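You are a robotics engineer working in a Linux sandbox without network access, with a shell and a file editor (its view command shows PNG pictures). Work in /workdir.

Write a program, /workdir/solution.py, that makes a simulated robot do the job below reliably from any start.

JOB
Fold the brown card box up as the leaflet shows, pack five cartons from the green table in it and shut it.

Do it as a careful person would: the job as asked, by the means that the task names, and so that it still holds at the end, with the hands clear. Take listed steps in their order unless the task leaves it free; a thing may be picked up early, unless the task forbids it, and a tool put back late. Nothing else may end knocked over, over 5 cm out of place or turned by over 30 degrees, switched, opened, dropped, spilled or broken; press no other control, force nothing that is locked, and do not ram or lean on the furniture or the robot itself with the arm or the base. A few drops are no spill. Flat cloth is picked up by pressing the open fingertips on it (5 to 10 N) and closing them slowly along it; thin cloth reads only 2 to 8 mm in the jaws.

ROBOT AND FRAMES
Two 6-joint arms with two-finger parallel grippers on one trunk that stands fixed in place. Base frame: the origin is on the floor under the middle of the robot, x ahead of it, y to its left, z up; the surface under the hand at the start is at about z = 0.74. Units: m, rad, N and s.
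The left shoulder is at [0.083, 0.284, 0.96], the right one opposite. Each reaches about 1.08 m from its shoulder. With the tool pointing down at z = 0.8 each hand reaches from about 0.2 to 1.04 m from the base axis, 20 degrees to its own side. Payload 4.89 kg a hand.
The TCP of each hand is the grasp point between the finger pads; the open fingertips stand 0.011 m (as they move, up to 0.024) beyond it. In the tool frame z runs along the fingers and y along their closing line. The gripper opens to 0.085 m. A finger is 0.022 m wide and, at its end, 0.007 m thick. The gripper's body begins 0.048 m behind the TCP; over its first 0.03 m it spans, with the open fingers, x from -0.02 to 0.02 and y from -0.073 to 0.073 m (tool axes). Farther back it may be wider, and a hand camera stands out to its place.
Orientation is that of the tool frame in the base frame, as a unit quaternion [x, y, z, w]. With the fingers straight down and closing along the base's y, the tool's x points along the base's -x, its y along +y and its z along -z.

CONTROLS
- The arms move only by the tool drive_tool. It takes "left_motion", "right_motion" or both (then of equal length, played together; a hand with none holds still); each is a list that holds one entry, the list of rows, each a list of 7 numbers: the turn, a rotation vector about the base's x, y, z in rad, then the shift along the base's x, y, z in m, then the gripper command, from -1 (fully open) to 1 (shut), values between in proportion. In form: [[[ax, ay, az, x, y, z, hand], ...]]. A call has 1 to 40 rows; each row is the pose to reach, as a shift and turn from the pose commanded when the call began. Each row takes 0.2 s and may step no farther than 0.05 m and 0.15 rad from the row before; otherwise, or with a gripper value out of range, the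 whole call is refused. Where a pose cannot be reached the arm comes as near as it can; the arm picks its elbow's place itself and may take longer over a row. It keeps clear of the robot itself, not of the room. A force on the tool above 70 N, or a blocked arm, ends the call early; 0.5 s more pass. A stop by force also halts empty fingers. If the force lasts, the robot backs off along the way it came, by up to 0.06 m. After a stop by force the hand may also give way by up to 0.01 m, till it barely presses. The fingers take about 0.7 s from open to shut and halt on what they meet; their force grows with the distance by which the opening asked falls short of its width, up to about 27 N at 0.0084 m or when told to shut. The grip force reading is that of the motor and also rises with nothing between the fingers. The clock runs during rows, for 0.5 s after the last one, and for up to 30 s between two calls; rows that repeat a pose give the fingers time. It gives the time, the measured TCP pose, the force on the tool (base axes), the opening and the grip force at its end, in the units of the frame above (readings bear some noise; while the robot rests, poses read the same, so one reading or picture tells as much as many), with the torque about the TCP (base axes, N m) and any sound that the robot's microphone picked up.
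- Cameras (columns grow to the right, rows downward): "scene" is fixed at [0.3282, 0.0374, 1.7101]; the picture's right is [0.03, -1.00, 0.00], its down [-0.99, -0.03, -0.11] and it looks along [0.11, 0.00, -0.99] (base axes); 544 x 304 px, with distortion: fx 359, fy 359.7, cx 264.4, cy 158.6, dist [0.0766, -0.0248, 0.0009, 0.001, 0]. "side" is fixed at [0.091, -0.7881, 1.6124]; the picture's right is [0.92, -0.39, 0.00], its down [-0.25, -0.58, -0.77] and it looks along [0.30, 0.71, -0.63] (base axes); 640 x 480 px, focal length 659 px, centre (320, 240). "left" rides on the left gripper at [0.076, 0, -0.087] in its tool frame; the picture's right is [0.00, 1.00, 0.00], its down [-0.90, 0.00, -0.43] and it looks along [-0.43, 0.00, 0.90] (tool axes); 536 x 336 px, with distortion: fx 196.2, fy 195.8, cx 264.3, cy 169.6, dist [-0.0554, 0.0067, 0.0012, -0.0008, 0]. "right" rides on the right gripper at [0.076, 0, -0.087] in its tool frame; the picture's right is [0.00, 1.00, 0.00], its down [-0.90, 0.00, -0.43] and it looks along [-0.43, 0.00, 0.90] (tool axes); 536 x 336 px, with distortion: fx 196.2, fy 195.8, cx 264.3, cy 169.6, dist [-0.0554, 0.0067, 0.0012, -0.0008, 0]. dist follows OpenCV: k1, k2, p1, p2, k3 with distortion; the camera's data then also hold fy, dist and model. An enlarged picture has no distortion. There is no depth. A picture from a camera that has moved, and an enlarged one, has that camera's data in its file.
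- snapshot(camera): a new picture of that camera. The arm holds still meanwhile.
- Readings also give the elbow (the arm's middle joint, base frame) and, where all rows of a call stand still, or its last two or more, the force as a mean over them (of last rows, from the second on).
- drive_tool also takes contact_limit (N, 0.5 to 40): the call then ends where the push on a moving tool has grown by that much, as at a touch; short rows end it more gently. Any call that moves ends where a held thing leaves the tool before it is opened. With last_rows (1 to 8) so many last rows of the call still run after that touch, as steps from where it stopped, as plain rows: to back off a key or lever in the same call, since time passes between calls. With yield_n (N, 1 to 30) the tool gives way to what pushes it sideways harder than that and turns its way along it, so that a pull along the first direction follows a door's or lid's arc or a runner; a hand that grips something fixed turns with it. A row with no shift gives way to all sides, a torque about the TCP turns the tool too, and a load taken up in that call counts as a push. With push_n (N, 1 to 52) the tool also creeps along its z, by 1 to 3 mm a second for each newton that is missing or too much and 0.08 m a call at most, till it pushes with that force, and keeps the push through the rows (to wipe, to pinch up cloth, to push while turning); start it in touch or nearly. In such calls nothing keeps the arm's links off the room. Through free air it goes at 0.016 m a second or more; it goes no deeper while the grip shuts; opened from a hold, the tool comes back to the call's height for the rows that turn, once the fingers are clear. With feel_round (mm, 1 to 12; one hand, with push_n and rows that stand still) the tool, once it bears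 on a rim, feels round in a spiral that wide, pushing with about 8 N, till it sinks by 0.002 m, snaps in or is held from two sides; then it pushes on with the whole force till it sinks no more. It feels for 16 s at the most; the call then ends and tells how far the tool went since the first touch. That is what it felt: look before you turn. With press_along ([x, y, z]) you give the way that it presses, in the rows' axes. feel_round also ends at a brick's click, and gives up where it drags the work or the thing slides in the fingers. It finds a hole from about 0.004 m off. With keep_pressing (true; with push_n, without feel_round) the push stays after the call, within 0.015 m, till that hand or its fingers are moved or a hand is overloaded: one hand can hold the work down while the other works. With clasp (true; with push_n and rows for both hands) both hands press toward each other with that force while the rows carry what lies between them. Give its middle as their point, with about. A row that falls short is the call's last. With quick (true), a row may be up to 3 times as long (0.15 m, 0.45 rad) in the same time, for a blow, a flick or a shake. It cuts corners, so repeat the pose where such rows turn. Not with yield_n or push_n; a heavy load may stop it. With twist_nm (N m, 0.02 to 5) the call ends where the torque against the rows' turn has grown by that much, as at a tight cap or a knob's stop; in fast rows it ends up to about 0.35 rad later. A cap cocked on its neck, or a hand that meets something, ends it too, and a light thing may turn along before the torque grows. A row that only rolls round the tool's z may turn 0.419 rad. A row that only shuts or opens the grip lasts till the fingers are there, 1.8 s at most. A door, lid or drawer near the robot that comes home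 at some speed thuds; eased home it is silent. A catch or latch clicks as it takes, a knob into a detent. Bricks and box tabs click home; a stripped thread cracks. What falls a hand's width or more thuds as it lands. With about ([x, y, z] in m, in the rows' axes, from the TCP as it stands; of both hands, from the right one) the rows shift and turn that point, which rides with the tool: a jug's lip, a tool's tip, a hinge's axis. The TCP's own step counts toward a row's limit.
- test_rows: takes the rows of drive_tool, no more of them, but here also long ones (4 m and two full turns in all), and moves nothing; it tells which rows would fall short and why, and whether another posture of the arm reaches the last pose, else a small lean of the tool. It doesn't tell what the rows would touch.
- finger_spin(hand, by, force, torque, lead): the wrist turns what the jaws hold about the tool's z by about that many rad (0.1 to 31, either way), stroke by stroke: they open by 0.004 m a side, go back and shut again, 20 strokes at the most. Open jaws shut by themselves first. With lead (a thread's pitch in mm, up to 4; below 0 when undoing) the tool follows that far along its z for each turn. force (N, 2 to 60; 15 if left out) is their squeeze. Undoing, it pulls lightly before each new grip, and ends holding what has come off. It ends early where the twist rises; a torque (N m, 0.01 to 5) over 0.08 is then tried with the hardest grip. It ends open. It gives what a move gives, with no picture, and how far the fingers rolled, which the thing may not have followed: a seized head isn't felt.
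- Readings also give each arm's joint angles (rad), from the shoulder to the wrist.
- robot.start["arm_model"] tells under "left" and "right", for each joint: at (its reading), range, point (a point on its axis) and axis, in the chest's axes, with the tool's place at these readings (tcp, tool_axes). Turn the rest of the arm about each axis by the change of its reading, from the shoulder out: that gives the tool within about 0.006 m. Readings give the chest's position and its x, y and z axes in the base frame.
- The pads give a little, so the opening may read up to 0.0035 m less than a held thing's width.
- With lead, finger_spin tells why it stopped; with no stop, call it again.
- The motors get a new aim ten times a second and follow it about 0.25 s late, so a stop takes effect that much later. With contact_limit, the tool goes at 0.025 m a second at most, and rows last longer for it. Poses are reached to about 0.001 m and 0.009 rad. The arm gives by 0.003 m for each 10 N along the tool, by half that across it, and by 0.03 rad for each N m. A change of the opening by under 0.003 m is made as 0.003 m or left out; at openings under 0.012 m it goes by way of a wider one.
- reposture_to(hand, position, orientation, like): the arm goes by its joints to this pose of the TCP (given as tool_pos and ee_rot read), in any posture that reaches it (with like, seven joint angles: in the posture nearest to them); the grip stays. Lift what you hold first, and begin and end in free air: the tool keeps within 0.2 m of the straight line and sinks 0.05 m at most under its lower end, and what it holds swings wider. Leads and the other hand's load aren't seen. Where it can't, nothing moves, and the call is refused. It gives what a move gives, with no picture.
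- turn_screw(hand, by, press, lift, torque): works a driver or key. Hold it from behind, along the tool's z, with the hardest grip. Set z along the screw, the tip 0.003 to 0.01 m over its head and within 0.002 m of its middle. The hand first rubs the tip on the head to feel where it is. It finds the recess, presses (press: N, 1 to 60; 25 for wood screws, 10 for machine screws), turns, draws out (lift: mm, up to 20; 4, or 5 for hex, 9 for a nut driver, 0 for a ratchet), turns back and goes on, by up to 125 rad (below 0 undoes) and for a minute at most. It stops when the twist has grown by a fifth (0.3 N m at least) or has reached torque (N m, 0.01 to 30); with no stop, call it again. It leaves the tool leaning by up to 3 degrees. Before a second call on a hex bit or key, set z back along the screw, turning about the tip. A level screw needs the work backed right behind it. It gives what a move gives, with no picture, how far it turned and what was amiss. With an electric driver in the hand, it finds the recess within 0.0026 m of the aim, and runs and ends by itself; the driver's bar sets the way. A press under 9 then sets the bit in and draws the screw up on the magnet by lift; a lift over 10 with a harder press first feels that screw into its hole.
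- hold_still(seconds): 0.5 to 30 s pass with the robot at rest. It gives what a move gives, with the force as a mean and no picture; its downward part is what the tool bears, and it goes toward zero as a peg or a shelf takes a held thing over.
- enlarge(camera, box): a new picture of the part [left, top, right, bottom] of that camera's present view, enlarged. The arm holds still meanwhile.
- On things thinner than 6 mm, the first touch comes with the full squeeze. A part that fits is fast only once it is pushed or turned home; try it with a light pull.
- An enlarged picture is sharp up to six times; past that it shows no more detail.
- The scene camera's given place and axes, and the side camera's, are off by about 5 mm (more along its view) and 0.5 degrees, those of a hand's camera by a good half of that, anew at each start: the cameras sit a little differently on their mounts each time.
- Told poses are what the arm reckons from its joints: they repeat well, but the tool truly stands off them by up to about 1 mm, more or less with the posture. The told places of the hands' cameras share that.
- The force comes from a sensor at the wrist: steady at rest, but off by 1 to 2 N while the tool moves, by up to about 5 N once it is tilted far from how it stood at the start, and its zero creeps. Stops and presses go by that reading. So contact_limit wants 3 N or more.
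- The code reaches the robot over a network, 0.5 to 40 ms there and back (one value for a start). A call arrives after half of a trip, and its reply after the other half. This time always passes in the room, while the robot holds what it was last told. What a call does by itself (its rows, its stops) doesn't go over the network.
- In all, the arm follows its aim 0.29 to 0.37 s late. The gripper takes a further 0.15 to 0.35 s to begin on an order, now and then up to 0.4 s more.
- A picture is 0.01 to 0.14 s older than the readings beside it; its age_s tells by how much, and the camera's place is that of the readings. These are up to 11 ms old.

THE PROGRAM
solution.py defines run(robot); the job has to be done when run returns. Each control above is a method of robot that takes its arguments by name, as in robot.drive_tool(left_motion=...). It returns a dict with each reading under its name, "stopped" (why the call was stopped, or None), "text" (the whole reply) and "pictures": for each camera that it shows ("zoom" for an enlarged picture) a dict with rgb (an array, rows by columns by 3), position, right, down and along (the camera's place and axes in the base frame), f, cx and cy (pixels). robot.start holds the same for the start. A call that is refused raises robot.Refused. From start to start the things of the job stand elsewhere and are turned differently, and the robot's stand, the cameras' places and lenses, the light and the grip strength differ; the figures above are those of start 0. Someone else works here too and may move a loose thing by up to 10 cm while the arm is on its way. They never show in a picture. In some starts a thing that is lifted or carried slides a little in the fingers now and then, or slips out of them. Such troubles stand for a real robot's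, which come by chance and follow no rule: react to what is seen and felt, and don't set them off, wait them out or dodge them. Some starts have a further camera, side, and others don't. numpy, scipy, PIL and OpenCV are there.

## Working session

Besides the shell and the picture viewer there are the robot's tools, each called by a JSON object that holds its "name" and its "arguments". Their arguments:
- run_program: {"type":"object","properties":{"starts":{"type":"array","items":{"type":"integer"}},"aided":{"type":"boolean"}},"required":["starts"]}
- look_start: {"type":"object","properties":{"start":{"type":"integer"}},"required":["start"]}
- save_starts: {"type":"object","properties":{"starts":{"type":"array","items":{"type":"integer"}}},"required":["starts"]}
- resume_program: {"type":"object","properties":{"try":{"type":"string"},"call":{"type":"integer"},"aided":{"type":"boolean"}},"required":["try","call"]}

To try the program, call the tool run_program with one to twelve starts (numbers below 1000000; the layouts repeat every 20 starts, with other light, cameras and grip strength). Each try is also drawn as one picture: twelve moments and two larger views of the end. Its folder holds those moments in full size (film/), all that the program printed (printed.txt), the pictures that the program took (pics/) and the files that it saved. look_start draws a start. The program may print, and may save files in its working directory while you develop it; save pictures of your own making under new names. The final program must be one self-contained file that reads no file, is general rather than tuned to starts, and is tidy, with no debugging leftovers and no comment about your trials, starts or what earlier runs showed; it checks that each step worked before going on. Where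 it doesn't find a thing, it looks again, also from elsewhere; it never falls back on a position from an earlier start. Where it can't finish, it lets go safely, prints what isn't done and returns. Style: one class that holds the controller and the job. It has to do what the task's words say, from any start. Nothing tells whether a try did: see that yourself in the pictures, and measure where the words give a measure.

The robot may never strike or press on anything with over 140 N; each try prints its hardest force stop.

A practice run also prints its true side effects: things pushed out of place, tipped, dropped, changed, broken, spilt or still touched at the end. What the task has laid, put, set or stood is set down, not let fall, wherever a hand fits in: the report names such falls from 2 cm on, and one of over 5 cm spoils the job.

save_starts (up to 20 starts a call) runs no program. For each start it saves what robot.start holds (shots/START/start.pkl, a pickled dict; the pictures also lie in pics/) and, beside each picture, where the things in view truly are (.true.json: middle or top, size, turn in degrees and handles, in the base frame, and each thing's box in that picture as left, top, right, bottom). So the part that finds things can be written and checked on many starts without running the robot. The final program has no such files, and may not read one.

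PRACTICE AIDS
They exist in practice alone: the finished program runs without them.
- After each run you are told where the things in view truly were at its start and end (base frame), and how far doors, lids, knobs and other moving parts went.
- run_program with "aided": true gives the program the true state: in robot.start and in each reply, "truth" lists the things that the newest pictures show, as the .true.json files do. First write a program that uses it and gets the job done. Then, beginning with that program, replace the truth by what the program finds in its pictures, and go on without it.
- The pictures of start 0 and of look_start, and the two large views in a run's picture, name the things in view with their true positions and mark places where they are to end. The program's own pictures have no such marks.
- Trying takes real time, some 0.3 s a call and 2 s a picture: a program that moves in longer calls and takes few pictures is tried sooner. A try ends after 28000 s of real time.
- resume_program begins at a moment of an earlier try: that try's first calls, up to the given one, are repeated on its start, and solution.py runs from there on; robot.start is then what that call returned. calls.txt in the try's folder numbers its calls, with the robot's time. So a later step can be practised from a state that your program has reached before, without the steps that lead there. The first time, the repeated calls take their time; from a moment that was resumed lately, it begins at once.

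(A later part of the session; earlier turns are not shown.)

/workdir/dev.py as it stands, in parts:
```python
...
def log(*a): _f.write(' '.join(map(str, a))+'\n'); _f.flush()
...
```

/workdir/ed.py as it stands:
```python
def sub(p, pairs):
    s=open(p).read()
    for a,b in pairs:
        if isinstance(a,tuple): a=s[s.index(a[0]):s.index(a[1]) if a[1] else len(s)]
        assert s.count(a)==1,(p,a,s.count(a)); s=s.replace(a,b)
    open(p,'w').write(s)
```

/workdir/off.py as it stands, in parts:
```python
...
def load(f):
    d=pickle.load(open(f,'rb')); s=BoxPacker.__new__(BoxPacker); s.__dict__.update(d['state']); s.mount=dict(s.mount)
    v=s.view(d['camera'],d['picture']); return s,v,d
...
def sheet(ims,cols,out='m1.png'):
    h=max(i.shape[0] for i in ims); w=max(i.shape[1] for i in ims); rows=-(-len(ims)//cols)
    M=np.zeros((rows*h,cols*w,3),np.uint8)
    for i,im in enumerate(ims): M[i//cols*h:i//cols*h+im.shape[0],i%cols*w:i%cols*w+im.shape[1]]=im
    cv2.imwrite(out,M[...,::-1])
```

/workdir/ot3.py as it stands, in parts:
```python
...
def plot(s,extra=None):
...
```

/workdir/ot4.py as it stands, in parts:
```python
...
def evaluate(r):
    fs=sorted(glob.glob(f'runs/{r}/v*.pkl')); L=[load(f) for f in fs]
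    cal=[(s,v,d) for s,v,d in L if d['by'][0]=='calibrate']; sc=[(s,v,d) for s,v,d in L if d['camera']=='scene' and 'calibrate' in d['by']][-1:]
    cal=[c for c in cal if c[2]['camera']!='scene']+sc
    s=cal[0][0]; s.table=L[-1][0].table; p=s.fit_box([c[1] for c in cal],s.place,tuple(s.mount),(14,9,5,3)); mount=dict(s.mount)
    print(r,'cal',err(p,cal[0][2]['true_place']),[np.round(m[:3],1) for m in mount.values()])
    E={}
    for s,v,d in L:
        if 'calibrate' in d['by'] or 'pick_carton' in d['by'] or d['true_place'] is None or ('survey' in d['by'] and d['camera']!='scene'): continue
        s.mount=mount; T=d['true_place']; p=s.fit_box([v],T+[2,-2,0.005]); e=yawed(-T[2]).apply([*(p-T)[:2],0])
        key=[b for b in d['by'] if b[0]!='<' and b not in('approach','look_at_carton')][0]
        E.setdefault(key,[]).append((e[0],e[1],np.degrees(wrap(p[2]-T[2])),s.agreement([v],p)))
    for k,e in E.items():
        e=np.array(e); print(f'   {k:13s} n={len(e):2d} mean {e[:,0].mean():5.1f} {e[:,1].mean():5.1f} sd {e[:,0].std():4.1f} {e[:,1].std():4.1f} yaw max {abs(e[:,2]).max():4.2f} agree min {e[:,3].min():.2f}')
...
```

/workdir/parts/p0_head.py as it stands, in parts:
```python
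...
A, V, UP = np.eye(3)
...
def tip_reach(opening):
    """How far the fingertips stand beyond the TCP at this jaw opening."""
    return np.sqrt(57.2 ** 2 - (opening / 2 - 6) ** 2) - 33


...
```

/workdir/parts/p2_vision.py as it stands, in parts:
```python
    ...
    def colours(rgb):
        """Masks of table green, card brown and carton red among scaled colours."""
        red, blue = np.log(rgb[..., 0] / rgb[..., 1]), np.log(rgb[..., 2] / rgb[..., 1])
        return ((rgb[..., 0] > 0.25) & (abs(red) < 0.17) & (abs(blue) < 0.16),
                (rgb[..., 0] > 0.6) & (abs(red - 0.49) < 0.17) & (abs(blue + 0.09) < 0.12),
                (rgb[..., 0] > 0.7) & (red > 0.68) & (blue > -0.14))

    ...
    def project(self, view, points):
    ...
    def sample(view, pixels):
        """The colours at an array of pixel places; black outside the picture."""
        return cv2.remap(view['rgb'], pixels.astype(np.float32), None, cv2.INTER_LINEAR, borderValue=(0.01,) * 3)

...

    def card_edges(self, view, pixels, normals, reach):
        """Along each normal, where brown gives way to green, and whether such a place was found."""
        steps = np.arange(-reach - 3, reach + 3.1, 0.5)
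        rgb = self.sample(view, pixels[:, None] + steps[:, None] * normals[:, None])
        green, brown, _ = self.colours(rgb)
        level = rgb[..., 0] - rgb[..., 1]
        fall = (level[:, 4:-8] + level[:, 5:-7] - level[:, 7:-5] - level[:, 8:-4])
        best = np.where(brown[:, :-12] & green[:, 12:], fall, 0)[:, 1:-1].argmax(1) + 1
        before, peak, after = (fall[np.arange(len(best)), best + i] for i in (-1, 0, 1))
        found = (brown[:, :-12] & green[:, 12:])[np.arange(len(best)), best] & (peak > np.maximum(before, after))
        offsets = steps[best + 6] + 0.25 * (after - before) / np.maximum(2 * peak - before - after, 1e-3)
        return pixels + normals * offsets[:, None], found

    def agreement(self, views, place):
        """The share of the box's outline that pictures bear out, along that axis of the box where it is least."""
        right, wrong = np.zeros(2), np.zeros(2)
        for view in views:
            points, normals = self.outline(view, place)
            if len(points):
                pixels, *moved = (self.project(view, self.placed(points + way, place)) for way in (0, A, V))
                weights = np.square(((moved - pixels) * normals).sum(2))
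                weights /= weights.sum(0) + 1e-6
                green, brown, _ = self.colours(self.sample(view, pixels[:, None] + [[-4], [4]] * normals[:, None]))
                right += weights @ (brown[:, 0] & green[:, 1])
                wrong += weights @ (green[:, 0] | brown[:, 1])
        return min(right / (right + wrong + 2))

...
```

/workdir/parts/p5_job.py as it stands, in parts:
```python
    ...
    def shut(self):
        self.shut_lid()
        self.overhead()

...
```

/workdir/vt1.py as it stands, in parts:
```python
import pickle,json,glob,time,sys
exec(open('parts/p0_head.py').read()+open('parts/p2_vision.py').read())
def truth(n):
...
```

```bash
cd /workdir
cat ed.py; ls runs | tail -5; ./lg 037_start13 | cut -c1-220 | head -330
```

```text
def sub(p, pairs):
    s=open(p).read()
    for a,b in pairs:
        if isinstance(a,tuple): a=s[s.index(a[0]):s.index(a[1]) if a[1] else len(s)]
        assert s.count(a)==1,(p,a,s.count(a)); s=s.replace(a,b)
    open(p,'w').write(s)
035_start14
035_start2
036_start14
037_start0
037_start13
== calibrate at call 0
   fit v3 ['s'] share 0.93 moved 2.9 err [1.8 -12.9] -0.31 tilt 0  (0.1s)
   fit v9 ['s', 'l', 'l', 'l', 'r', 'r', 'r'] share 0.98 moved 11.4 err [0.3 -1.6] 0.01 tilt 0  (1.1s)
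   mounts [1.7 1.5 11.2][-0.41 0.40 -0.29] [-0.4 -1.2 -3.9][-0.06 -0.32 0.19] [0.5 1.1 4.5][-0.39 0.08 0.02] table 740.0
   fit v10 ['r'] share 0.97 moved 0.0 err [0.3 -1.7] -0.01 tilt 0  (0.1s)
#22 t=55 feel_table:568 |r [-0 -0 3] e[-0.3 -0.3 20.8] F[-0 0 2] w0.0 STOP stopped in row 13 (right hand): the force on the tool changed by as much as was asked; the commanded pose now lies on the row's line, as far alon
#23 t=56 feel_table:571 |r [-0 -0 3] e[0.0 0.0 1.9] F[0 1 5] w0.0
   fit v10 ['s', 'l', 'l', 'l', 'r', 'r', 'r'] share 0.98 moved 0.0 err [0.3 -1.7] 0.01 tilt 0  (0.6s)
   mounts [1.7 1.5 11.2][-0.41 0.40 -0.29] [-0.4 -1.3 -3.8][-0.06 -0.32 0.19] [0.5 1.0 4.6][-0.39 0.08 0.02] table 739.92
== arrange at call 23
   fit v13 ['s'] share 0.93 moved 1.0 err [0.3 -1.5] -0.04 tilt 0  (0.1s)
   cartons [750 -220] [684 -322] [688 176] [786 124] [658 248] edge 356.0 work None
   carton v14 score 0.80 at [683 -323] moved [-1.0 -1.0] err [1.2 0.7] 1 z 0.751 tilt 0
#32 t=72 grip_carton:941 |r [-213 133 10] F[0 0 -0] w22.7
   carton v15 score 0.78 at [747 -221] moved [-3.0 -1.0] err [-0.3 1.4] -1 z 0.751 tilt 0
#41 t=88 grip_carton:941 |r [-215 13 10] F[-0 0 -0] w22.7
   carton v16 score 0.82 at [686 175] moved [-2.0 -1.0] err [0.4 0.9] -1 z 0.751 tilt 0
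#50 t=106 grip_carton:941 |l [40 -296 10] F[-0 0 -1] w22.7
== sides at call 54
   fit v18 ['r', 'l'] share 0.96 moved 0.5 err [0.7 -1.5] 0.05 tilt 0  (0.2s)
#59 t=127 press:280 |r [-32 -0 3] e[-0.4 -0.2 13.8] F[7 7 36] w0.0
#60 t=128 press:284 |r [-32 -0 3] e[-2.5 -2.0 13.8] F[3 0 35] w0.0
#61 t=130 catch_edge:635 |l [97 0 3] e[2.0 0.2 1.6] F[6 -0 5] w85.8 |r F[2 -0 35]
#62 t=131 catch_edge:641 |l [97 0 3] e[3.6 0.2 1.5] F[9 2 6] w85.8 |r F[2 -0 34]
#63 t=132 catch_edge:641 |l [97 0 3] e[4.2 0.2 1.4] F[11 -1 4] w85.8 |r F[2 0 34]
#64 t=136 catch_edge:644 |l [94 0 18] e[3.6 0.4 -0.8] F[10 -0 0] w85.8 |r F[-2 -1 34]
#65 t=139 catch_edge:645 |l [103 0 6] F[-0 -0 -0] w84.7 |r F[-2 -0 34]
#66 t=141 raise_panel:657 |l [96 0 3] e[3.4 0.1 0.2] F[9 0 3] w85.8 |r F[-2 -1 33]
#67 t=149 raise_panel:658 |l [70 -0 40] e[1.4 -0.0 0.0] F[3 -0 2] w85.1 |r F[-2 -1 34]
#68 t=151 raise_panel:659 |l [102 0 28] F[-1 -1 -1] w84.7 |r F[-2 -1 34]
#69 t=153 raise_panel:660 |l [102 0 73] F[-0 -0 -1] w84.7 |r F[-2 -0 34]
#70 t=155 fold_panel:684 |l [157 -0 53] F[-1 -0 0] w0.0 |r F[-2 -0 34]
#71 t=157 fold_panel:685 |l [157 -0 4] F[-1 -0 -0] w0.0 |r F[-2 -0 34]
#72 t=163 fold_panel:687 |l [70 0 21] e[2.0 0.1 4.5] F[8 -2 10] w0.0 |r F[-3 -1 33]
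#74 t=176 fold_panel:692 |l [117 0 53] F[-1 -0 -0] w0.0 |r F[-2 -1 34]
   fit v20 ['l', 'r'] share 0.95 moved 1.8 err [0.1 -1.7] -0.01 tilt 0 rbe=-14 rfe=-14 rs=87 (0.2s)
#80 t=188 press:280 |l [31 0 3] e[-0.2 0.3 13.8] F[5 -2 29] w0.0
#81 t=189 press:284 |l [32 0 3] e[-2.3 0.9 13.7] F[-4 1 27] w0.0
#82 t=191 catch_edge:635 |l F[-4 1 28] |r [-99 0 3] e[-3.3 0.1 1.3] F[-11 -1 1] w85.8
#83 t=195 catch_edge:644 |l F[-2 1 28] |r [-95 0 20] e[-2.2 0.5 0.6] F[-8 -1 -1] w85.8
#84 t=198 catch_edge:645 |l F[-2 1 28] |r [-104 0 6] F[0 0 -0] w85.1
#85 t=200 raise_panel:657 |l F[-2 1 28] |r [-98 0 3] e[-2.6 0.4 0.7] F[-10 0 0] w85.8
#86 t=208 raise_panel:658 |l F[-2 1 28] |r [-71 0 41] e[-0.6 0.2 1.3] F[-4 0 1] w85.1
#87 t=210 raise_panel:659 |l F[-2 1 28] |r [-102 1 28] e[1.3 0.7 0.4] F[0 0 -0] w85.1
#88 t=212 raise_panel:660 |l F[-2 1 28] |r [-102 0 72] F[-0 0 -1] w85.1
#89 t=214 fold_panel:684 |l F[-2 1 28] |r [-156 0 53] F[0 0 -0] w0.0
#90 t=216 fold_panel:685 |l F[-2 1 28] |r [-155 0 5] F[0 0 0] w0.0
#91 t=222 fold_panel:687 |l F[-1 1 29] |r [-71 -0 22] e[-2.9 -0.0 5.2] F[-8 1 10] w0.0
#93 t=235 fold_panel:692 |l F[-1 0 29] |r [-116 0 53] F[0 0 -1] w0.0
   fit v21 ['l'] share 0.94 moved 3.7 err [1.7 -1.7] -0.10 tilt 0 lbe=-14 lfe=-14 ls=87 rbe=-14 rs=87 (0.1s)
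   measure {('side', 1): 90.0, ('side', -1): 88.0} err [1.7 -1.7] -0.10 tilt 0 lbe=-14 lfe=-14 ls=87 rbe=-14 rs=87
== arrange at call 97
   fit v24 ['s'] share 0.87 moved 2.3 err [1.3 -1.4] 0.10 tilt 0 lbe=-14 ls=87 rbe=-14 (0.1s)
   cartons [698 -332] [732 -408] [786 124] [658 248] [750 206] edge 356.0 work [536.          40.           3.14159265]
   fit v25 ['r'] share 0.92 moved 0.8 err [0.6 -1.1] -0.15 tilt 0 lbe=-14 lfe=-14 ls=87 (0.1s)
== ears at call 109
   fit v27 ['r', 'l'] share 0.84 moved 1.3 err [0.4 -2.0] 0.02 tilt 0 lbe=-14 ls=87 rbe=-14 rfe=-14 rs=87 (0.2s)
#114 t=282 press:280 |r [-0 77 7] e[-0.3 -0.5 11.6] F[4 -0 29] w85.8
#115 t=283 press:284 |r [-0 77 7] e[-1.5 -0.5 11.6] F[2 -1 29] w85.8
#116 t=288 fold_ears:727 |l [58 -31 12] F[-1 -0 0] w0.0 |r F[2 -1 29]
#118 t=298 fold_ears:730 |l [67 -83 12] F[-2 1 -0] w0.0 |r F[2 -1 29]
#121 t=310 fold_ears:727 |l [-57 -31 12] F[-1 -1 -0] w0.0 |r F[2 -1 29]
#123 t=320 fold_ears:730 |l [-66 -82 12] F[-1 1 -0] w0.0 |r F[2 -1 29]
   fit v29 ['l', 'r'] share 0.90 moved 1.9 err [-0.4 -0.5] -0.18 tilt 0 lfe=78 ls=85 rbe=-14 rfe=79 rs=85 (0.2s)
#129 t=332 press:280 |l [-1 -77 7] e[-0.7 0.1 11.4] F[1 1 30] w85.8
#130 t=333 press:284 |l [-1 -77 7] e[-1.8 0.3 11.5] F[0 4 31] w85.8
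#131 t=338 fold_ears:727 |l F[0 3 31] |r [66 21 11] F[-0 1 0] w0.0
#133 t=348 fold_ears:730 |l F[1 3 31] |r [67 83 12] F[0 -0 -0] w0.0
#136 t=360 fold_ears:727 |l F[-2 3 30] |r [-64 20 12] F[1 1 -0] w0.0
#138 t=370 fold_ears:730 |l F[-1 3 30] |r [-65 83 12] F[0 0 -0] w0.0
   fit v30 ['l'] share 0.98 moved 2.2 err [0.2 -1.7] 0.01 tilt 0 lbe=88 lfe=78 ls=83 rbe=88 rfe=79 rs=83 (0.1s)
   measure {('ear', 1, -1): 78.0, ('ear', 1, 1): 87.0, ('ear', -1, -1): 79.0, ('ear', -1, 1): 87.0} err [0.2 -1.7] 0.01 tilt 0 lbe=88 lfe=78 ls=83 rbe=88 rfe=79 rs=83
== front at call 142
   fit v32 ['r', 'l'] share 0.98 moved 0.2 err [0.5 -2.0] 0.08 tilt 0 lbe=88 lfe=78 rbe=88 rfe=79 rs=83 (0.2s)
#147 t=393 press:280 |r [-0 40 9] e[-0.0 0.2 14.6] F[9 2 36] w0.0
#148 t=394 press:284 |r [-0 40 9] e[-2.3 -0.5 14.6] F[1 -2 35] w0.0
#149 t=396 catch_edge:635 |l [0 -105 3] e[0.0 -2.6 1.4] F[1 -8 4] w85.8 |r F[0 -1 35]
#150 t=397 catch_edge:641 |l [-0 -105 3] e[-0.2 -3.5 1.2] F[2 -12 5] w85.8 |r F[1 -1 35]
#151 t=402 catch_edge:644 |l [-0 -102 19] e[-0.2 -2.5 0.0] F[-0 -8 -0] w85.8 |r F[1 1 35]
#152 t=405 catch_edge:645 |l [1 -111 7] F[-1 0 -0] w85.1 |r F[1 1 35]
#153 t=406 raise_front:769 |l [0 -105 3] e[0.0 -2.6 0.7] F[-1 -10 1] w85.8 |r F[1 2 35]
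#154 t=413 raise_front:770 |l [0 -36 87] F[-2 -2 -0] w42.3 |r F[1 2 35]
#156 t=418 raise_front:773 |l [0 -84 55] F[-1 -0 0] w85.1 |r F[1 2 35]
#159 t=429 square_sides:758 |l [109 -15 28] F[-0 1 -1] w0.0 |r F[1 2 35]
#160 t=430 square_sides:759 |l [122 -15 32] F[-2 1 -1] w0.0 |r F[1 2 35]
#163 t=439 square_sides:758 |l [-110 -16 29] e[-2.1 -0.6 0.5] F[-9 1 -1] w0.0 |r F[2 1 36]
#164 t=440 square_sides:759 |l [-122 -15 32] F[-1 1 -1] w0.0 |r F[2 1 35]
#167 t=450 roll_front_over:781 |l [0 -54 83] F[-1 -2 -1] w0.0 |r F[2 2 36]
#168 t=452 roll_front_over:784 |l [-0 -21 62] e[-0.1 -0.8 1.7] F[-1 -2 2] w0.0 |r F[2 2 35]
#169 t=455 roll_front_over:784 |l [-0 -16 49] e[-0.3 -0.8 4.9] F[-2 -4 10] w0.0 |r F[2 2 35]
#170 t=458 roll_front_over:784 |l [-0 -16 28] e[-0.1 1.6 3.6] F[-1 2 7] w0.0 |r F[2 2 35]
#171 t=459 press_home:792 |l F[-2 2 7] |r [-0 39 9] e[-2.4 0.6 18.5] F[2 1 45] w0.0
#172 t=461 press_home:793 |l [0 -11 5] e[0.1 1.5 1.3] F[0 2 2] w0.0 |r F[2 1 45]
#173 t=468 press_home:794 |l [0 -38 6] e[0.4 6.5 0.2] F[-2 20 -1] w0.0 |r F[2 -7 45]
#174 t=469 press_home:795 |l [1 -30 6] F[0 -1 0] w0.0 |r F[2 -6 44]
#175 t=472 press_home:797 |l [-0 -51 60] F[-1 0 -1] w0.0 |r F[2 -6 45]
#176 t=477 press_home:798 |l [0 -50 48] e[0.3 1.1 12.1] F[7 -0 29] w0.0 |r F[1 -6 43] TXT heard: click, click
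#177 t=479 press_home:799 |l [-0 -51 62] F[-1 0 -1] w0.0 |r F[2 -6 44]
   fit v33 ['l'] share 0.97 moved 2.3 err [0.7 -1.4] 0.09 tilt 0 fw=89 iw=92 lbe=88 lfe=90 ls=90 rbe=88 wt=87 (0.1s)
   measure {'front': 90.0} err [0.7 -1.4] 0.09 tilt 0 fw=89 iw=92 lbe=88 lfe=90 ls=90 rbe=88 wt=87
== lid_panels at call 181
   fit v35 ['l', 'r'] share 0.98 moved 1.0 err [-0.2 -1.1] 0.11 tilt 0 lbe=88 ls=90 rbe=88 wt=87 (0.2s)
#186 t=502 press:280 |l [-35 112 7] e[-0.0 -0.3 16.1] F[6 -2 35] w0.0
#187 t=503 press:284 |l [-35 112 7] e[-2.5 0.4 16.1] F[1 -1 34] w0.0
#188 t=505 catch_edge:635 |l F[-0 -1 33] |r [86 163 2] e[3.5 -0.3 1.0] F[9 -1 5] w85.8
#189 t=506 catch_edge:641 |l F[-0 -1 33] |r [86 163 2] e[4.5 -0.3 0.9] F[11 -1 4] w85.8
#190 t=510 catch_edge:644 |l F[-1 -0 33] |r [83 163 15] e[3.9 0.3 -1.4] F[8 2 -1] w85.8
#191 t=513 catch_edge:645 |l F[-1 -0 33] |r [92 163 6] F[0 -0 -0] w85.1
#192 t=515 raise_panel:657 |l F[-1 -0 33] |r [85 163 3] e[3.7 -0.1 0.2] F[8 -2 2] w85.8
#193 t=522 raise_panel:658 |l F[-1 -0 33] |r [64 163 32] e[1.5 0.4 0.0] F[4 -0 1] w85.1
#194 t=525 raise_panel:659 |l F[-1 -0 33] |r [92 163 23] F[-0 0 -0] w85.1
#195 t=527 raise_panel:660 |l F[-1 -0 33] |r [92 163 59] F[-0 -0 -1] w85.1
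#196 t=530 fold_panel:684 |l F[-1 -0 33] |r [144 162 44] F[0 -0 -0] w0.0
#197 t=531 fold_panel:685 |l F[-1 0 33] |r [143 163 4] F[0 -0 0] w0.0
#198 t=538 fold_panel:687 |l F[-1 -0 33] |r [70 163 11] F[1 -1 3] w0.0
#200 t=549 fold_panel:692 |l F[-1 -0 33] |r [112 163 44] F[0 0 -0] w0.0
   fit v37 ['l', 'r'] share 0.96 moved 2.4 err [-0.3 -1.4] -0.05 tilt 0 lbe=88 rbe=88 rlw=97 rs=90 wt=87 (0.2s)
#206 t=563 press:280 |l [35 112 7] e[-0.3 -0.2 16.2] F[5 -3 37] w0.0
#207 t=564 press:284 |l [35 112 7] e[-2.4 0.7 16.2] F[-2 1 35] w0.0
#208 t=566 catch_edge:635 |l F[-1 2 36] |r [-86 163 3] e[-3.3 -0.2 1.4] F[-12 -0 0] w85.8
#209 t=570 catch_edge:644 |l F[-1 2 36] |r [-83 163 17] e[-2.3 0.1 1.2] F[-7 1 -0] w85.8
#210 t=573 catch_edge:645 |l F[-2 2 36] |r [-92 162 6] F[1 0 -0] w85.1
#211 t=575 raise_panel:657 |l F[-1 2 36] |r [-85 163 4] e[-3.0 -0.1 1.5] F[-10 -0 0] w85.8
#212 t=582 raise_panel:658 |l F[-2 1 36] |r [-64 163 33] F[-3 1 1] w85.1
#213 t=585 raise_panel:659 |l F[-2 1 36] |r [-92 163 22] F[1 0 0] w85.1
#214 t=586 raise_panel:660 |l F[-2 1 36] |r [-91 162 59] F[0 0 -1] w85.1
#215 t=589 fold_panel:684 |l F[-2 1 36] |r [-143 163 45] F[0 0 -0] w0.0
#216 t=590 fold_panel:685 |l F[-2 1 36] |r [-143 163 4] F[-0 0 -0] w0.0
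#217 t=597 fold_panel:687 |l F[-1 2 36] |r [-70 163 11] F[-1 -1 2] w0.0
#219 t=608 fold_panel:692 |l F[-2 1 36] |r [-112 163 46] F[1 0 -0] w0.0
   fit v39 ['l', 'r'] share 0.98 moved 1.2 err [-0.7 -1.2] -0.31 tilt 0 lbe=88 llw=96 ls=90 rbe=88 rlw=97 wt=87 (0.2s)
#225 t=622 press:280 |l [-0 108 8] e[-0.2 -0.2 17.0] F[7 -2 39] w0.0
#226 t=623 press:284 |l [-0 108 8] e[-2.7 0.5 17.0] F[-0 2 38] w0.0
#227 t=626 catch_edge:635 |l F[-1 2 38] |r [1 193 3] e[0.6 3.6 1.2] F[0 11 4] w85.8
#228 t=630 catch_edge:644 |l F[-0 2 38] |r [1 192 17] e[0.6 4.6 0.2] F[-0 14 0] w85.8
#229 t=633 catch_edge:645 |l F[-1 2 38] |r [1 199 6] F[0 -1 -0] w84.7
#230 t=634 raise_panel:657 |l F[-1 2 38] |r [0 193 3] e[0.2 3.4 0.3] F[0 11 2] w85.8
#231 t=642 raise_panel:658 |l F[-2 -4 38] |r [0 171 33] F[-0 5 2] w85.1
#232 t=645 raise_panel:659 |l F[-2 -4 38] |r [1 199 23] F[0 -0 -0] w84.7
#233 t=647 raise_panel:660 |l F[-2 -4 38] |r [-0 199 60] F[0 -0 -0] w84.7
#234 t=649 fold_panel:684 |l F[-2 -4 38] |r [-0 251 45] F[0 -1 -0] w0.0
#235 t=651 fold_panel:685 |l F[-2 -4 38] |r [-0 251 4] F[0 -0 0] w0.0
#236 t=656 fold_panel:687 |l F[-2 -4 38] |r [-0 196 27] F[0 4 1] w0.0
#238 t=664 fold_panel:692 |l F[-2 -4 38] |r [0 218 45] F[0 -0 -0] w0.0
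   fit v40 ['l'] share 0.97 moved 4.2 err [1.2 -1.4] -0.09 tilt 0 fw=89 iw=92 lbe=88 lfe=90 llw=96 ls=90 rbe=88 wt=87 (0.1s)
   measure {('wing', 1): 100.0, ('wing', -1): 96.0, 'flap': 66.0} err [1.2 -1.4] -0.09 tilt 0 fw=89 iw=92 lbe=88 lfe=90 llw=96 ls=90 rbe=88 wt=87
== back at call 242
   fit v42 ['l', 'r'] share 0.98 moved 1.1 err [0.6 -0.7] 0.03 tilt 0 fw=89 iw=92 lfe=90 ls=90 flap=66 rfe=90 rs=90 wt=87 (0.2s)
#247 t=685 press:280 |l [-1 -46 51] e[-0.5 0.2 11.3] F[4 0 26] w0.0
#248 t=686 press:284 |l [-1 -46 51] e[-2.2 0.1 11.3] F[-3 1 26] w0.0
#249 t=687 raise_back:848 |l F[-3 1 26] |r [1 208 22] F[0 0 0] w34.3
#250 t=689 raise_back:849 |l F[-3 1 26] |r [0 207 20] F[1 0 -0] w2.8
#251 t=694 raise_back:850 |l F[-3 -1 26] |r [0 121 144] F[-0 2 1] w3.2
#253 t=701 raise_back:853 |l F[-2 0 26] |r [0 169 107] F[-2 0 -0] w3.2
#254 t=704 raise_back:854 |l F[-2 0 26] |r [1 169 108] F[0 -0 0] w39.9
#255 t=705 raise_back:855 |l F[-2 0 26] |r [0 168 162] F[0 0 -1] w39.9
   fit v43 ['l'] share 0.96 moved 2.2 err [1.4 -1.6] -0.07 tilt 0 bw=23 iw=92 lbe=88 lfe=90 llw=96 ls=90 flap=58 wt=87 (0.1s)
   measure {'back': 23.0} err [1.4 -1.6] -0.07 tilt 0 bw=23 iw=92 lbe=88 lfe=90 llw=96 ls=90 flap=58 wt=87
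   fit v45 ['l', 'r'] share 0.98 moved 1.6 err [0.4 -0.3] -0.07 tilt 0 fw=89 iw=92 lfe=90 llw=96 flap=58 rfe=90 rlw=97 wt=87 (0.2s)
#264 t=725 press:280 |l [0 -46 52] e[0.0 -0.2 11.5] F[4 0 27] w0.0
#265 t=726 press:284 |l [0 -46 52] e[-1.7 -0.1 11.5] F[-2 1 26] w0.0
#266 t=731 push_back_up:872 |l F[-2 -1 26] |r [0 60 113] F[1 1 0] w0.0
#267 t=732 stand_back_up:878 |l F[-2 -1 26] |r [0 53 113] F[-0 1 -0] w0.0
#269 t=739 stand_back_up:881 |l F[-2 1 26] |r [1 159 73] F[1 -1 -1] w0.0
#270 t=740 stand_back_up:882 |l F[-2 1 26] |r [1 184 73] F[0 -1 -1] w0.0
   fit v46 ['l'] share 0.96 moved 1.8 err [1.8 -1.3] -0.09 tilt 0 bw=45 lbe=88 lfe=90 llw=96 ls=90 flap=64 rlw=97 wt=87 (0.1s)
   measure {'back': 47.0} err [1.8 -1.3] -0.09 tilt 0 bw=45 lbe=88 lfe=90 llw=96 ls=90 flap=64 rlw=97 wt=87
== pack at call 274
   carton v47 score 0.81 at [750 204] moved [0.0 -2.0] err [-1.0 1.0] -2 z 0.751 tilt 0
#279 t=760 grip_carton:941 |l [-229 -158 10] F[-0 -1 0] w22.7
#280 t=764 pack_carton:1001 |l [-62 4 66] F[-1 -1 0] w22.7
   fit v48 ['l'] share 0.96 moved 1.8 err [0.1 -0.8] 0.06 tilt 0 bw=45 fw=89 iw=92 lbe=88 lfe=90 llw=96 ls=90 wt=87 (0.1s)
#283 t=768 pack_carton:1010 |l [-62 4 15] F[0 -1 -0] w22.7
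   carton v49 score 0.53 at [588 34] moved [0.0 -5.0] err [2.5 0.8] 0 z 0.754 tilt 0
   carton v50 score 0.83 at [658 248] moved [0.0 0.0] err [-0.4 0.9] 0 z 0.751 tilt 0
#292 t=783 grip_carton:941 |l [-136 -203 9] F[0 -1 -0] w22.7
#293 t=787 pack_carton:1001 |l [-24 4 66] F[0 -1 -0] w22.7
   fit v51 ['l'] share 0.96 moved 0.8 err [0.9 -0.8] 0.08 tilt 0 bw=45 fw=89 iw=92 lbe=88 lfe=90 ls=90 rbe=88 wt=87 (0.1s)
#296 t=791 pack_carton:1010 |l [-24 5 15] F[-0 -1 0] w22.7
   carton v52 score 0.53 at [549 34] moved [0.0 -5.0] err [3.2 -0.0] 0 z 0.754 tilt 0
   carton v53 score 0.82 at [788 125] moved [2.0 1.0] err [0.7 1.9] 0 z 0.751 tilt 0
#305 t=807 grip_carton:941 |l [-265 -78 9] F[0 -1 0] w22.7
#306 t=812 pack_carton:1001 |l [15 4 66] F[-1 -1 -0] w22.7
   fit v54 ['l'] share 0.56 moved 1.0 err [1.9 -0.8] 0.09 tilt 0 bw=45 fw=89 iw=92 lbe=88 lfe=90 rbe=88 rfe=90 rs=90 wt=87 (0.1s)
#309 t=816 pack_carton:1010 |l [0 4 15] F[1 -1 0] w22.7
#310 t=817 set_down:956<pack_carton |l [-0 4 15] e[-0.1 -0.4 2.0] F[0 -1 1] w22.7 STOP stopped in row 1 (left hand): the force on the tool changed by as much as was asked; the commanded pose now lies on the row's line, a
   carton v55 score 0.52 at [524 36] moved [0.0 -2.0] err [2.6 0.0] 0 z 0.754 tilt 0
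   carton v56 score 0.82 at [732 -407] moved [0.0 1.0] err [0.0 1.0] 0 z 0.751 tilt 0
#318 t=832 grip_carton:941 |r [-199 453 10] F[0 0 0] w22.7
#319 t=839 pack_carton:1001 |r [39 4 66] F[-0 -0 -0] w22.7
   fit v57 ['r'] share 0.79 moved 1.3 err [2.6 -1.9] -1.03 tilt 0 bw=45 fw=89 iw=92 rbe=88 rfe=90 rlw=97 rs=90 wt=87 (0.1s)
#322 t=844 pack_carton:1010 |r [23 4 15] F[0 0 -0] w22.7
   carton v58 score 0.45 at [499 42] moved [-1.0 3.0] err [-2.5 -1.2] -0 z 0.754 tilt 0
!! FAILED the carton has moved
   fit v61 ['s'] share 0.97 moved 3.1 err [0.3 -0.9] 0.07 tilt 0 fw=89 iw=92 lfe=90 flap=64 rfe=90 rlw=97 wt=87 (0.1s)
   cartons [700 -332] edge 356.0 work [536.          40.           3.14159265]
   carton v62 score 0.82 at [699 -332] moved [-1.0 0.0] err [0.0 0.0] 0 z 0.751 tilt 0
#337 t=869 grip_carton:941 |r [-166 378 10] F[0 -0 -0] w22.7
#338 t=877 pack_carton:1001 |r [62 4 66] F[-0 -0 -0] w22.7
   fit v63 ['r'] share 0.59 moved 2.9 err [3.0 -1.4] -0.36 tilt 0 bw=45 fw=89 iw=92 rbe=88 rfe=90 rlw=97 rs=90 wt=87 (0.1s)
#341 t=881 pack_carton:1010 |r [62 3 15] F[0 0 0] w22.7
   carton v64 score 0.39 at [460 41] moved [-1.0 3.0] err [-2.3 -1.1] 1 z 0.754 tilt 0
!! FAILED the carton has moved
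   fit v67 ['s'] share 0.95 moved 3.0 err [0.4 -0.9] 0.04 tilt 0 fw=89 iw=92 lfe=90 flap=64 rfe=90 rlw=97 wt=87 (0.1s)
   cartons edge 356.0 work [536.          40.           3.14159265]
== shut at call 351
   fit v69 ['l', 'r'] share 0.98 moved 0.9 err [0.7 -0.0] 0.04 tilt 0 fw=89 iw=92 lfe=90 llw=96 flap=64 rfe=90 rlw=97 wt=87 (0.1s)
#356 t=908 press:280 |l [0 -46 52] e[0.2 0.0 11.6] F[5 -1 29] w0.0
#357 t=908 press:284 |l [0 -46 52] e[-1.8 0.4 11.6] F[-1 1 29] w0.0
#358 t=912 push_back_up:872 |l F[-1 0 28] |r [0 60 113] F[0 1 -0] w0.0
#359 t=915 roll_lid_over:891 |l F[-1 0 28] |r [0 87 94] F[1 0 0] w68.3
#360 t=920 roll_lid_over:892 |l F[-1 -0 29] |r [1 33 73] F[0 2 1] w68.9
#362 t=922 roll_lid_over:894 |l [2 -91 72] F[-2 1 -1] w0.0
#363 t=924 roll_lid_over:895 |r [-0 28 58] F[1 -0 2] w68.9
#364 t=926 shut_lid:912 |l [-0 -56 84] F[-0 -2 2] w0.0
#365 t=930 shut_lid:913 |l [-0 -48 68] F[-1 -7 3] w0.0 |r F[0 5 -1]
#366 t=933 shut_lid:915 |l [0 -52 52] e[0.2 -1.5 0.3] F[-2 -4 2] w0.0 |r [0 28 52] e[0.3 1.3 0.2] F[1 3 -1] w69.3
#367 t=935 shut_lid:916 |l [0 -30 92] F[-1 -1 -0] w0.0
#368 t=937 shut_lid:918 |l [-0 -30 70] F[-1 -0 2] w0.0
#369 t=938 shut_lid:919 |r [1 56 112] F[0 -1 -1] w68.3
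#370 t=941 shut_lid:920 |l [0 -28 48] F[-2 0 1] w0.0
#372 t=948 shut_lid:923 |l [0 -28 88] F[-1 -0 -0] w0.0
   fit v70 ['l'] share 0.95 moved 0.5 err [0.8 -1.4] 0.04 tilt 0 bw=87 iw=92 lbe=89 lfe=90 llw=95 ls=90 lid=94 flap=85 wt=87 (0.1s)
```

```bash
cd /workdir && python3 - <<'E'
from ed import sub
sub('parts/p2_vision.py', [(('    def card_edges(', '    def agreement('), '''    def card_edges(self, view, pixels, normals, reach):
        """Along each normal, the last change of colour between the card and the table, and whether there is one."""
        steps = np.arange(-reach - 6, reach + 3.1, 0.5)
        rgb = self.sample(view, pixels[:, None] + steps[:, None] * normals[:, None])
        green, brown, _ = self.colours(rgb)
        change = np.linalg.norm(rgb[:, 3:] + rgb[:, 2:-1] - rgb[:, 1:-2] - rgb[:, :-3], axis=2) / 2
        i = np.arange(10, len(steps) - 8)
        before, peak, after = (change[:, i + k] for k in (-1, 0, 1))
        edge = ((peak > np.maximum(before, after)) & (peak > 0.15) & ~green[:, i - 1] & green[:, i + 5]
                & green[:, i + 8] & np.any([brown[:, i - k] for k in (2, 4, 7, 10)], axis=0))
        last = np.arange(len(edge)), (edge * i).argmax(1)
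        offsets = steps[i] + 0.75 + 0.25 * (after - before) / np.maximum(2 * peak - before - after, 1e-3)
        return pixels + normals * offsets[last][:, None], edge[last]

''')])
E
cat > ot5.py <<'E'
exec(open('off.py').read())
ims=[]
for r,ns in (('037_start13',(48,49,54,55,63,64)),('037_start0',())):
    for n in ns:
        s,v,d=load(f'runs/{r}/v{n:03d}.pkl'); ims.append(cv2.resize(d['picture']['rgb'],None,fx=1.5,fy=1.5))
sheet(ims,2)
E
python3 ot5.py
```

```text
(no output)
```

View /workdir/m1.png

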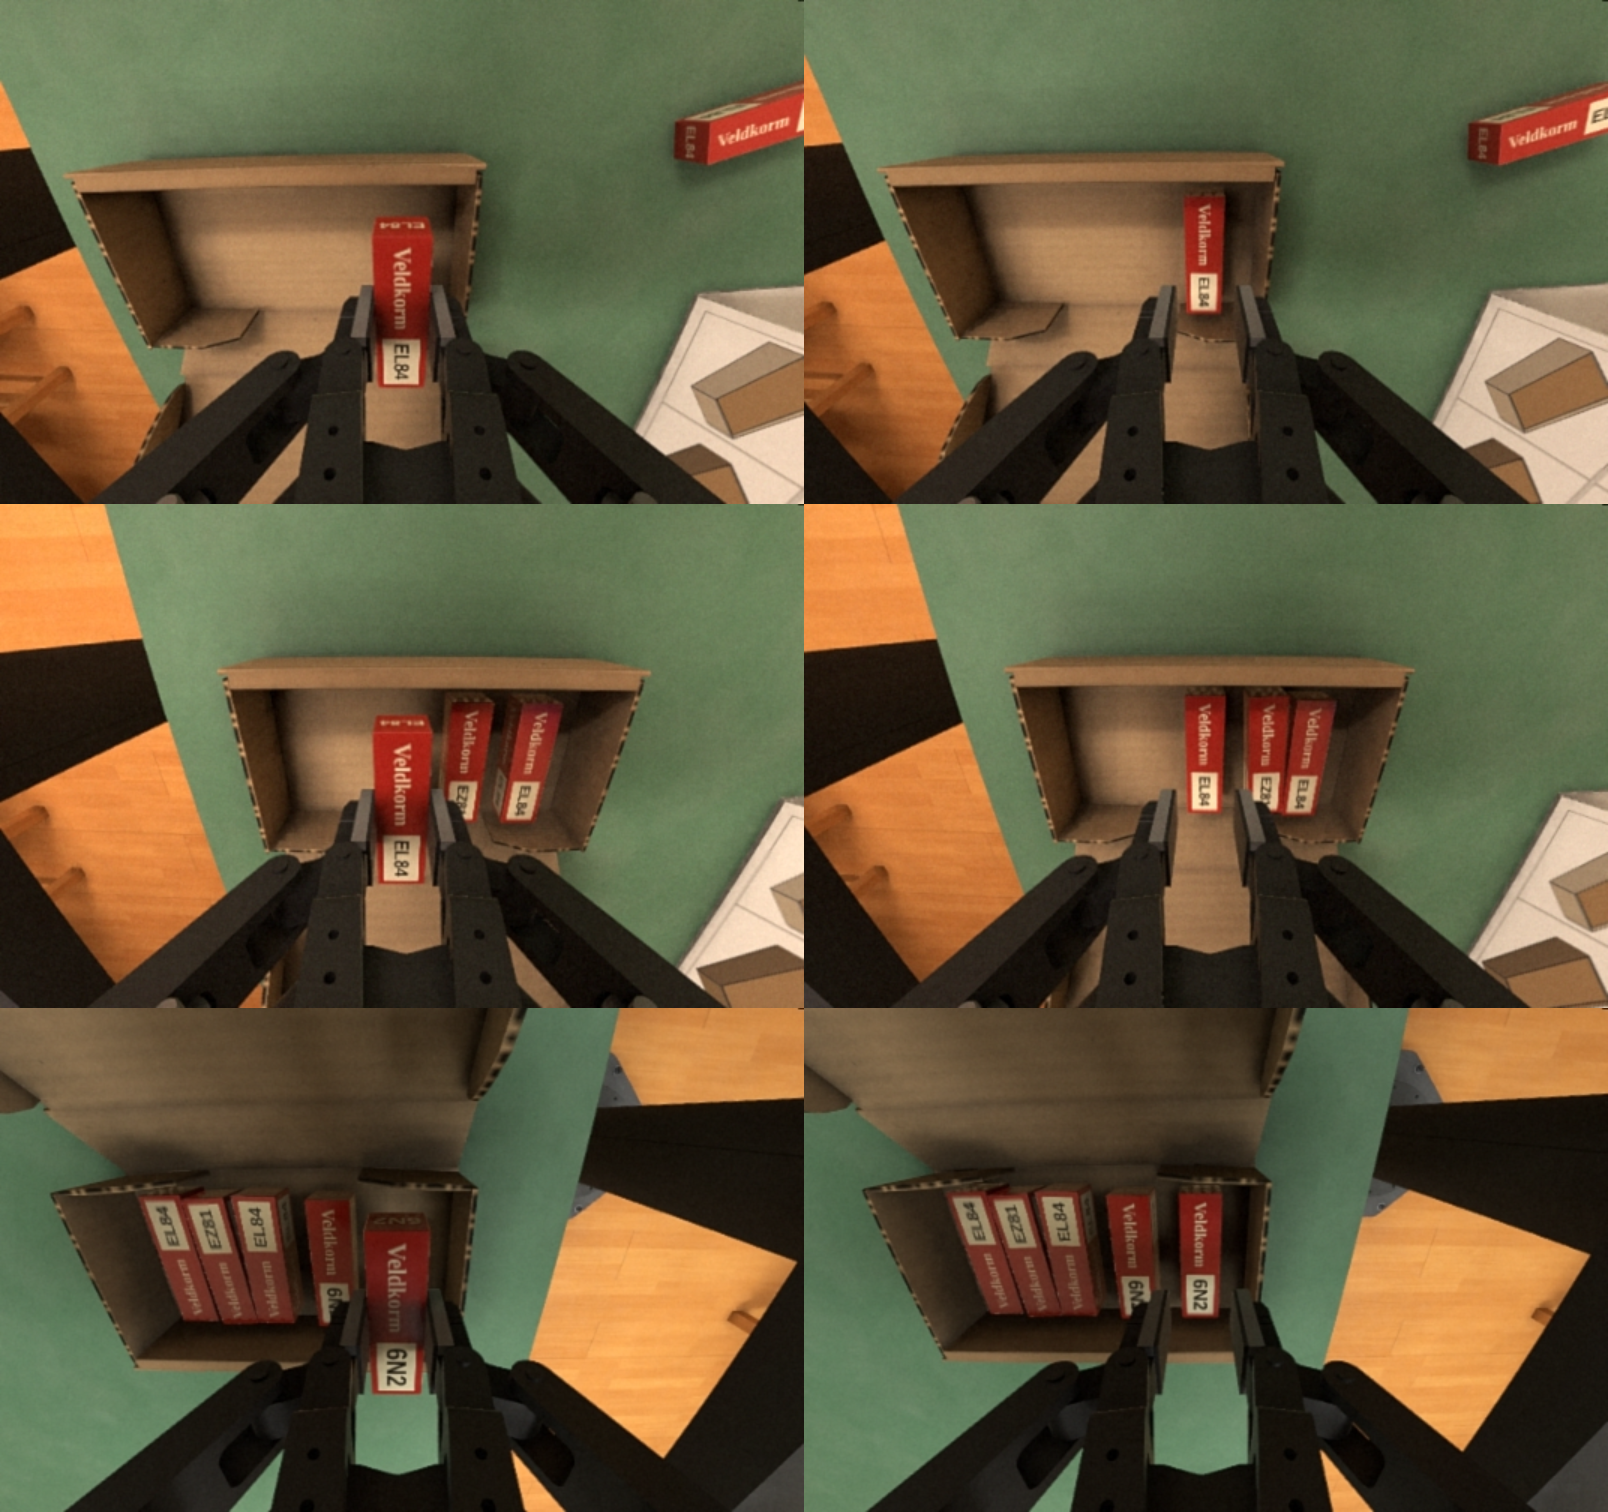

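```bash
cd /workdir && cat > ot5.py <<'E'
exec(open('off.py').read())
import matplotlib; matplotlib.use('Agg'); import matplotlib.pyplot as plt
items=[]
for r in ('037_start13','037_start0'):
    for f in sorted(glob.glob(f'runs/{r}/v*.pkl')):
        s,v,d=load(f)
        if d['by'][0]=='pack_carton' or d['by'][:2]==['look_at_carton','pack_carton']: items.append((r,f,s,v,d))
fig,ax=plt.subplots(5,4,figsize=(18,13)); 
for a,(r,f,s,v,d) in zip(ax.flat,items):
    h=d['camera']; pos,R,w=s.goal[h]; held=d['by'][0]=='pack_carton'
    tip=pos+R.apply(UP)*tip_reach(w); top=np.r_[tip[:2], tip[2]+13 if held else s.table+25.8]
    away=-R.apply(A); side=R.apply(V); along=np.arange(-60,61,.5); across=np.arange(-7,8)
    pts=top+along[:,None,None]*away+across[:,None]*side
    rgb=s.sample(v,s.project(v,pts)).mean(1)
    T=[t for t in d['truth'] if t['name']=='carton']; t=min(T,key=lambda t:np.linalg.norm(np.array(t['centre'])*1e3-top)); c=(np.array(t['centre'])*1e3-top)@away
    a.plot(along,np.log(rgb[:,0]/rgb[:,1]),'r',along,np.log(rgb[:,2]/rgb[:,1]),'b',along,rgb[:,0]/3,'k'); a.axvline(c+40,c='g'); a.axvline(c-40,c='g'); a.set_title(f[5:]+(' held' if held else '')); a.set_ylim(-.5,2); a.grid()
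plt.tight_layout(); plt.savefig('m1.png',dpi=85)
E
python3 ot5.py
```

```text
Traceback (most recent call last):
  File "/workdir/ot5.py", line 2, in <module>
    import matplotlib; matplotlib.use('Agg'); import matplotlib.pyplot as plt
    ^^^^^^^^^^^^^^^^^
ModuleNotFoundError: No module named 'matplotlib'
```

View /workdir/m1.png

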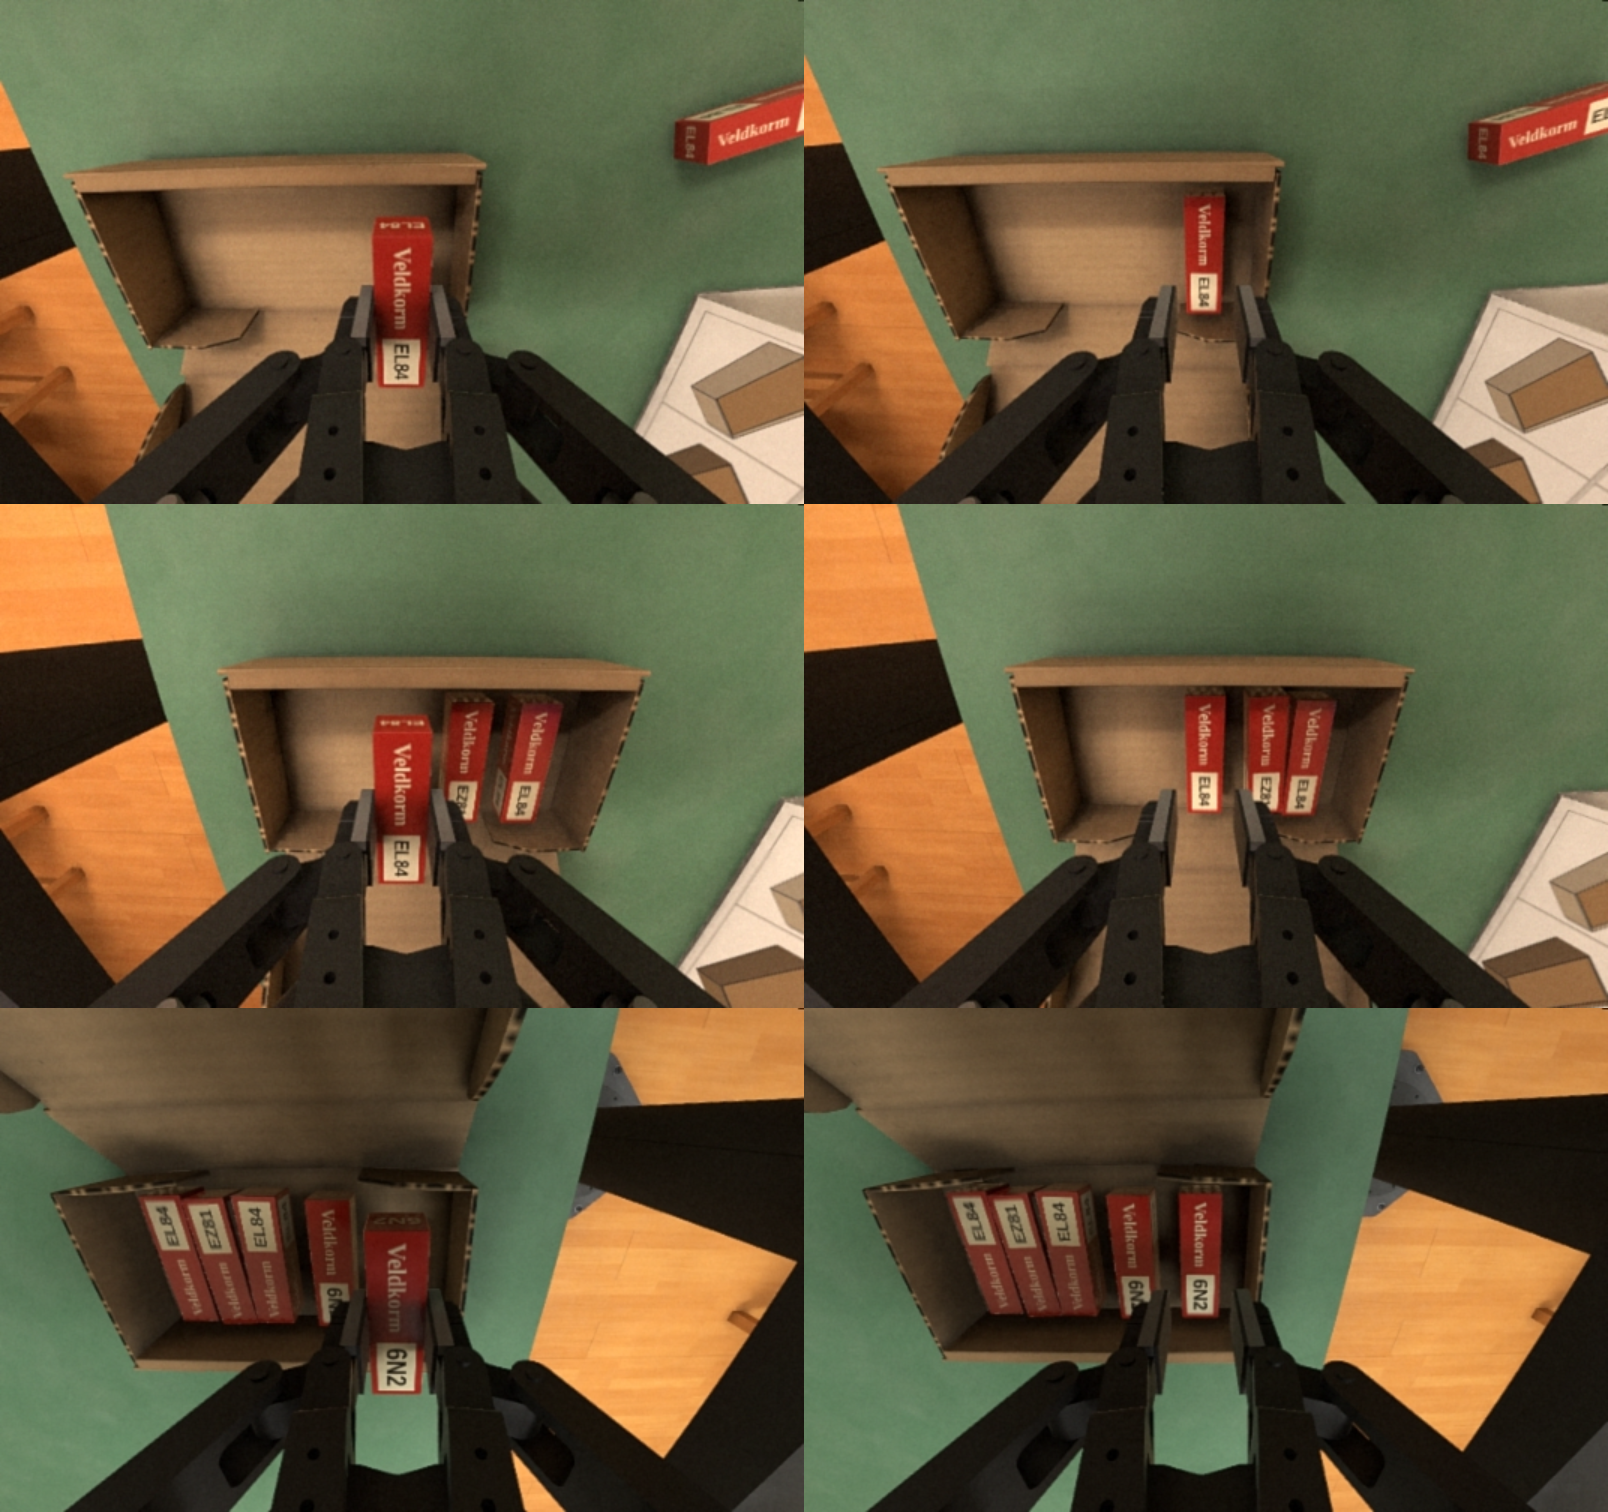

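```bash
cd /workdir && cat > ot5.py <<'E'
exec(open('off.py').read())
items=[]
for r in ('037_start13','037_start0'):
    for f in sorted(glob.glob(f'runs/{r}/v*.pkl')):
        s,v,d=load(f)
        if d['by'][0]=='pack_carton' or d['by'][:2]==['look_at_carton','pack_carton']: items.append((r,f,s,v,d))
ims=[]
for r,f,s,v,d in items:
    h=d['camera']; pos,R,w=s.goal[h]; held=d['by'][0]=='pack_carton'
    tip=pos+R.apply(UP)*tip_reach(w); top=np.r_[tip[:2], tip[2]+13 if held else s.table+25.8]
    away=-R.apply(A); side=R.apply(V); along=np.arange(-60,61,.5); across=np.arange(-7,8)
    pts=top+along[:,None,None]*away+across[:,None]*side
    rgb=s.sample(v,s.project(v,pts)).mean(1)
    T=[t for t in d['truth'] if t['name']=='carton']; t=min(T,key=lambda t:np.linalg.norm(np.array(t['centre'])*1e3-top)); c=(np.array(t['centre'])*1e3-top)@away
    im=np.full((200,370,3),255,np.uint8); X=lambda a:np.int32((a+61)*3); Y=lambda y:np.int32(160-y*75)
    for y in (0,.68): cv2.line(im,(0,Y(y)),(370,Y(y)),(200,200,200))
    for y,col in ((np.log(rgb[:,0]/rgb[:,1]),(255,0,0)),(np.log(rgb[:,2]/rgb[:,1]),(0,0,255)),(rgb[:,0]/3,(0,0,0))): cv2.polylines(im,[np.c_[X(along),Y(y)]],False,col)
    for a in (c-40,c+40): cv2.line(im,(X(a),0),(X(a),200),(0,180,0))
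    cv2.putText(im,f[9:]+(' held' if held else ''),(5,12),0,.45,(0,0,0)); ims.append(im)
sheet(ims,4)
E
python3 ot5.py
```

```text
(no output)
```

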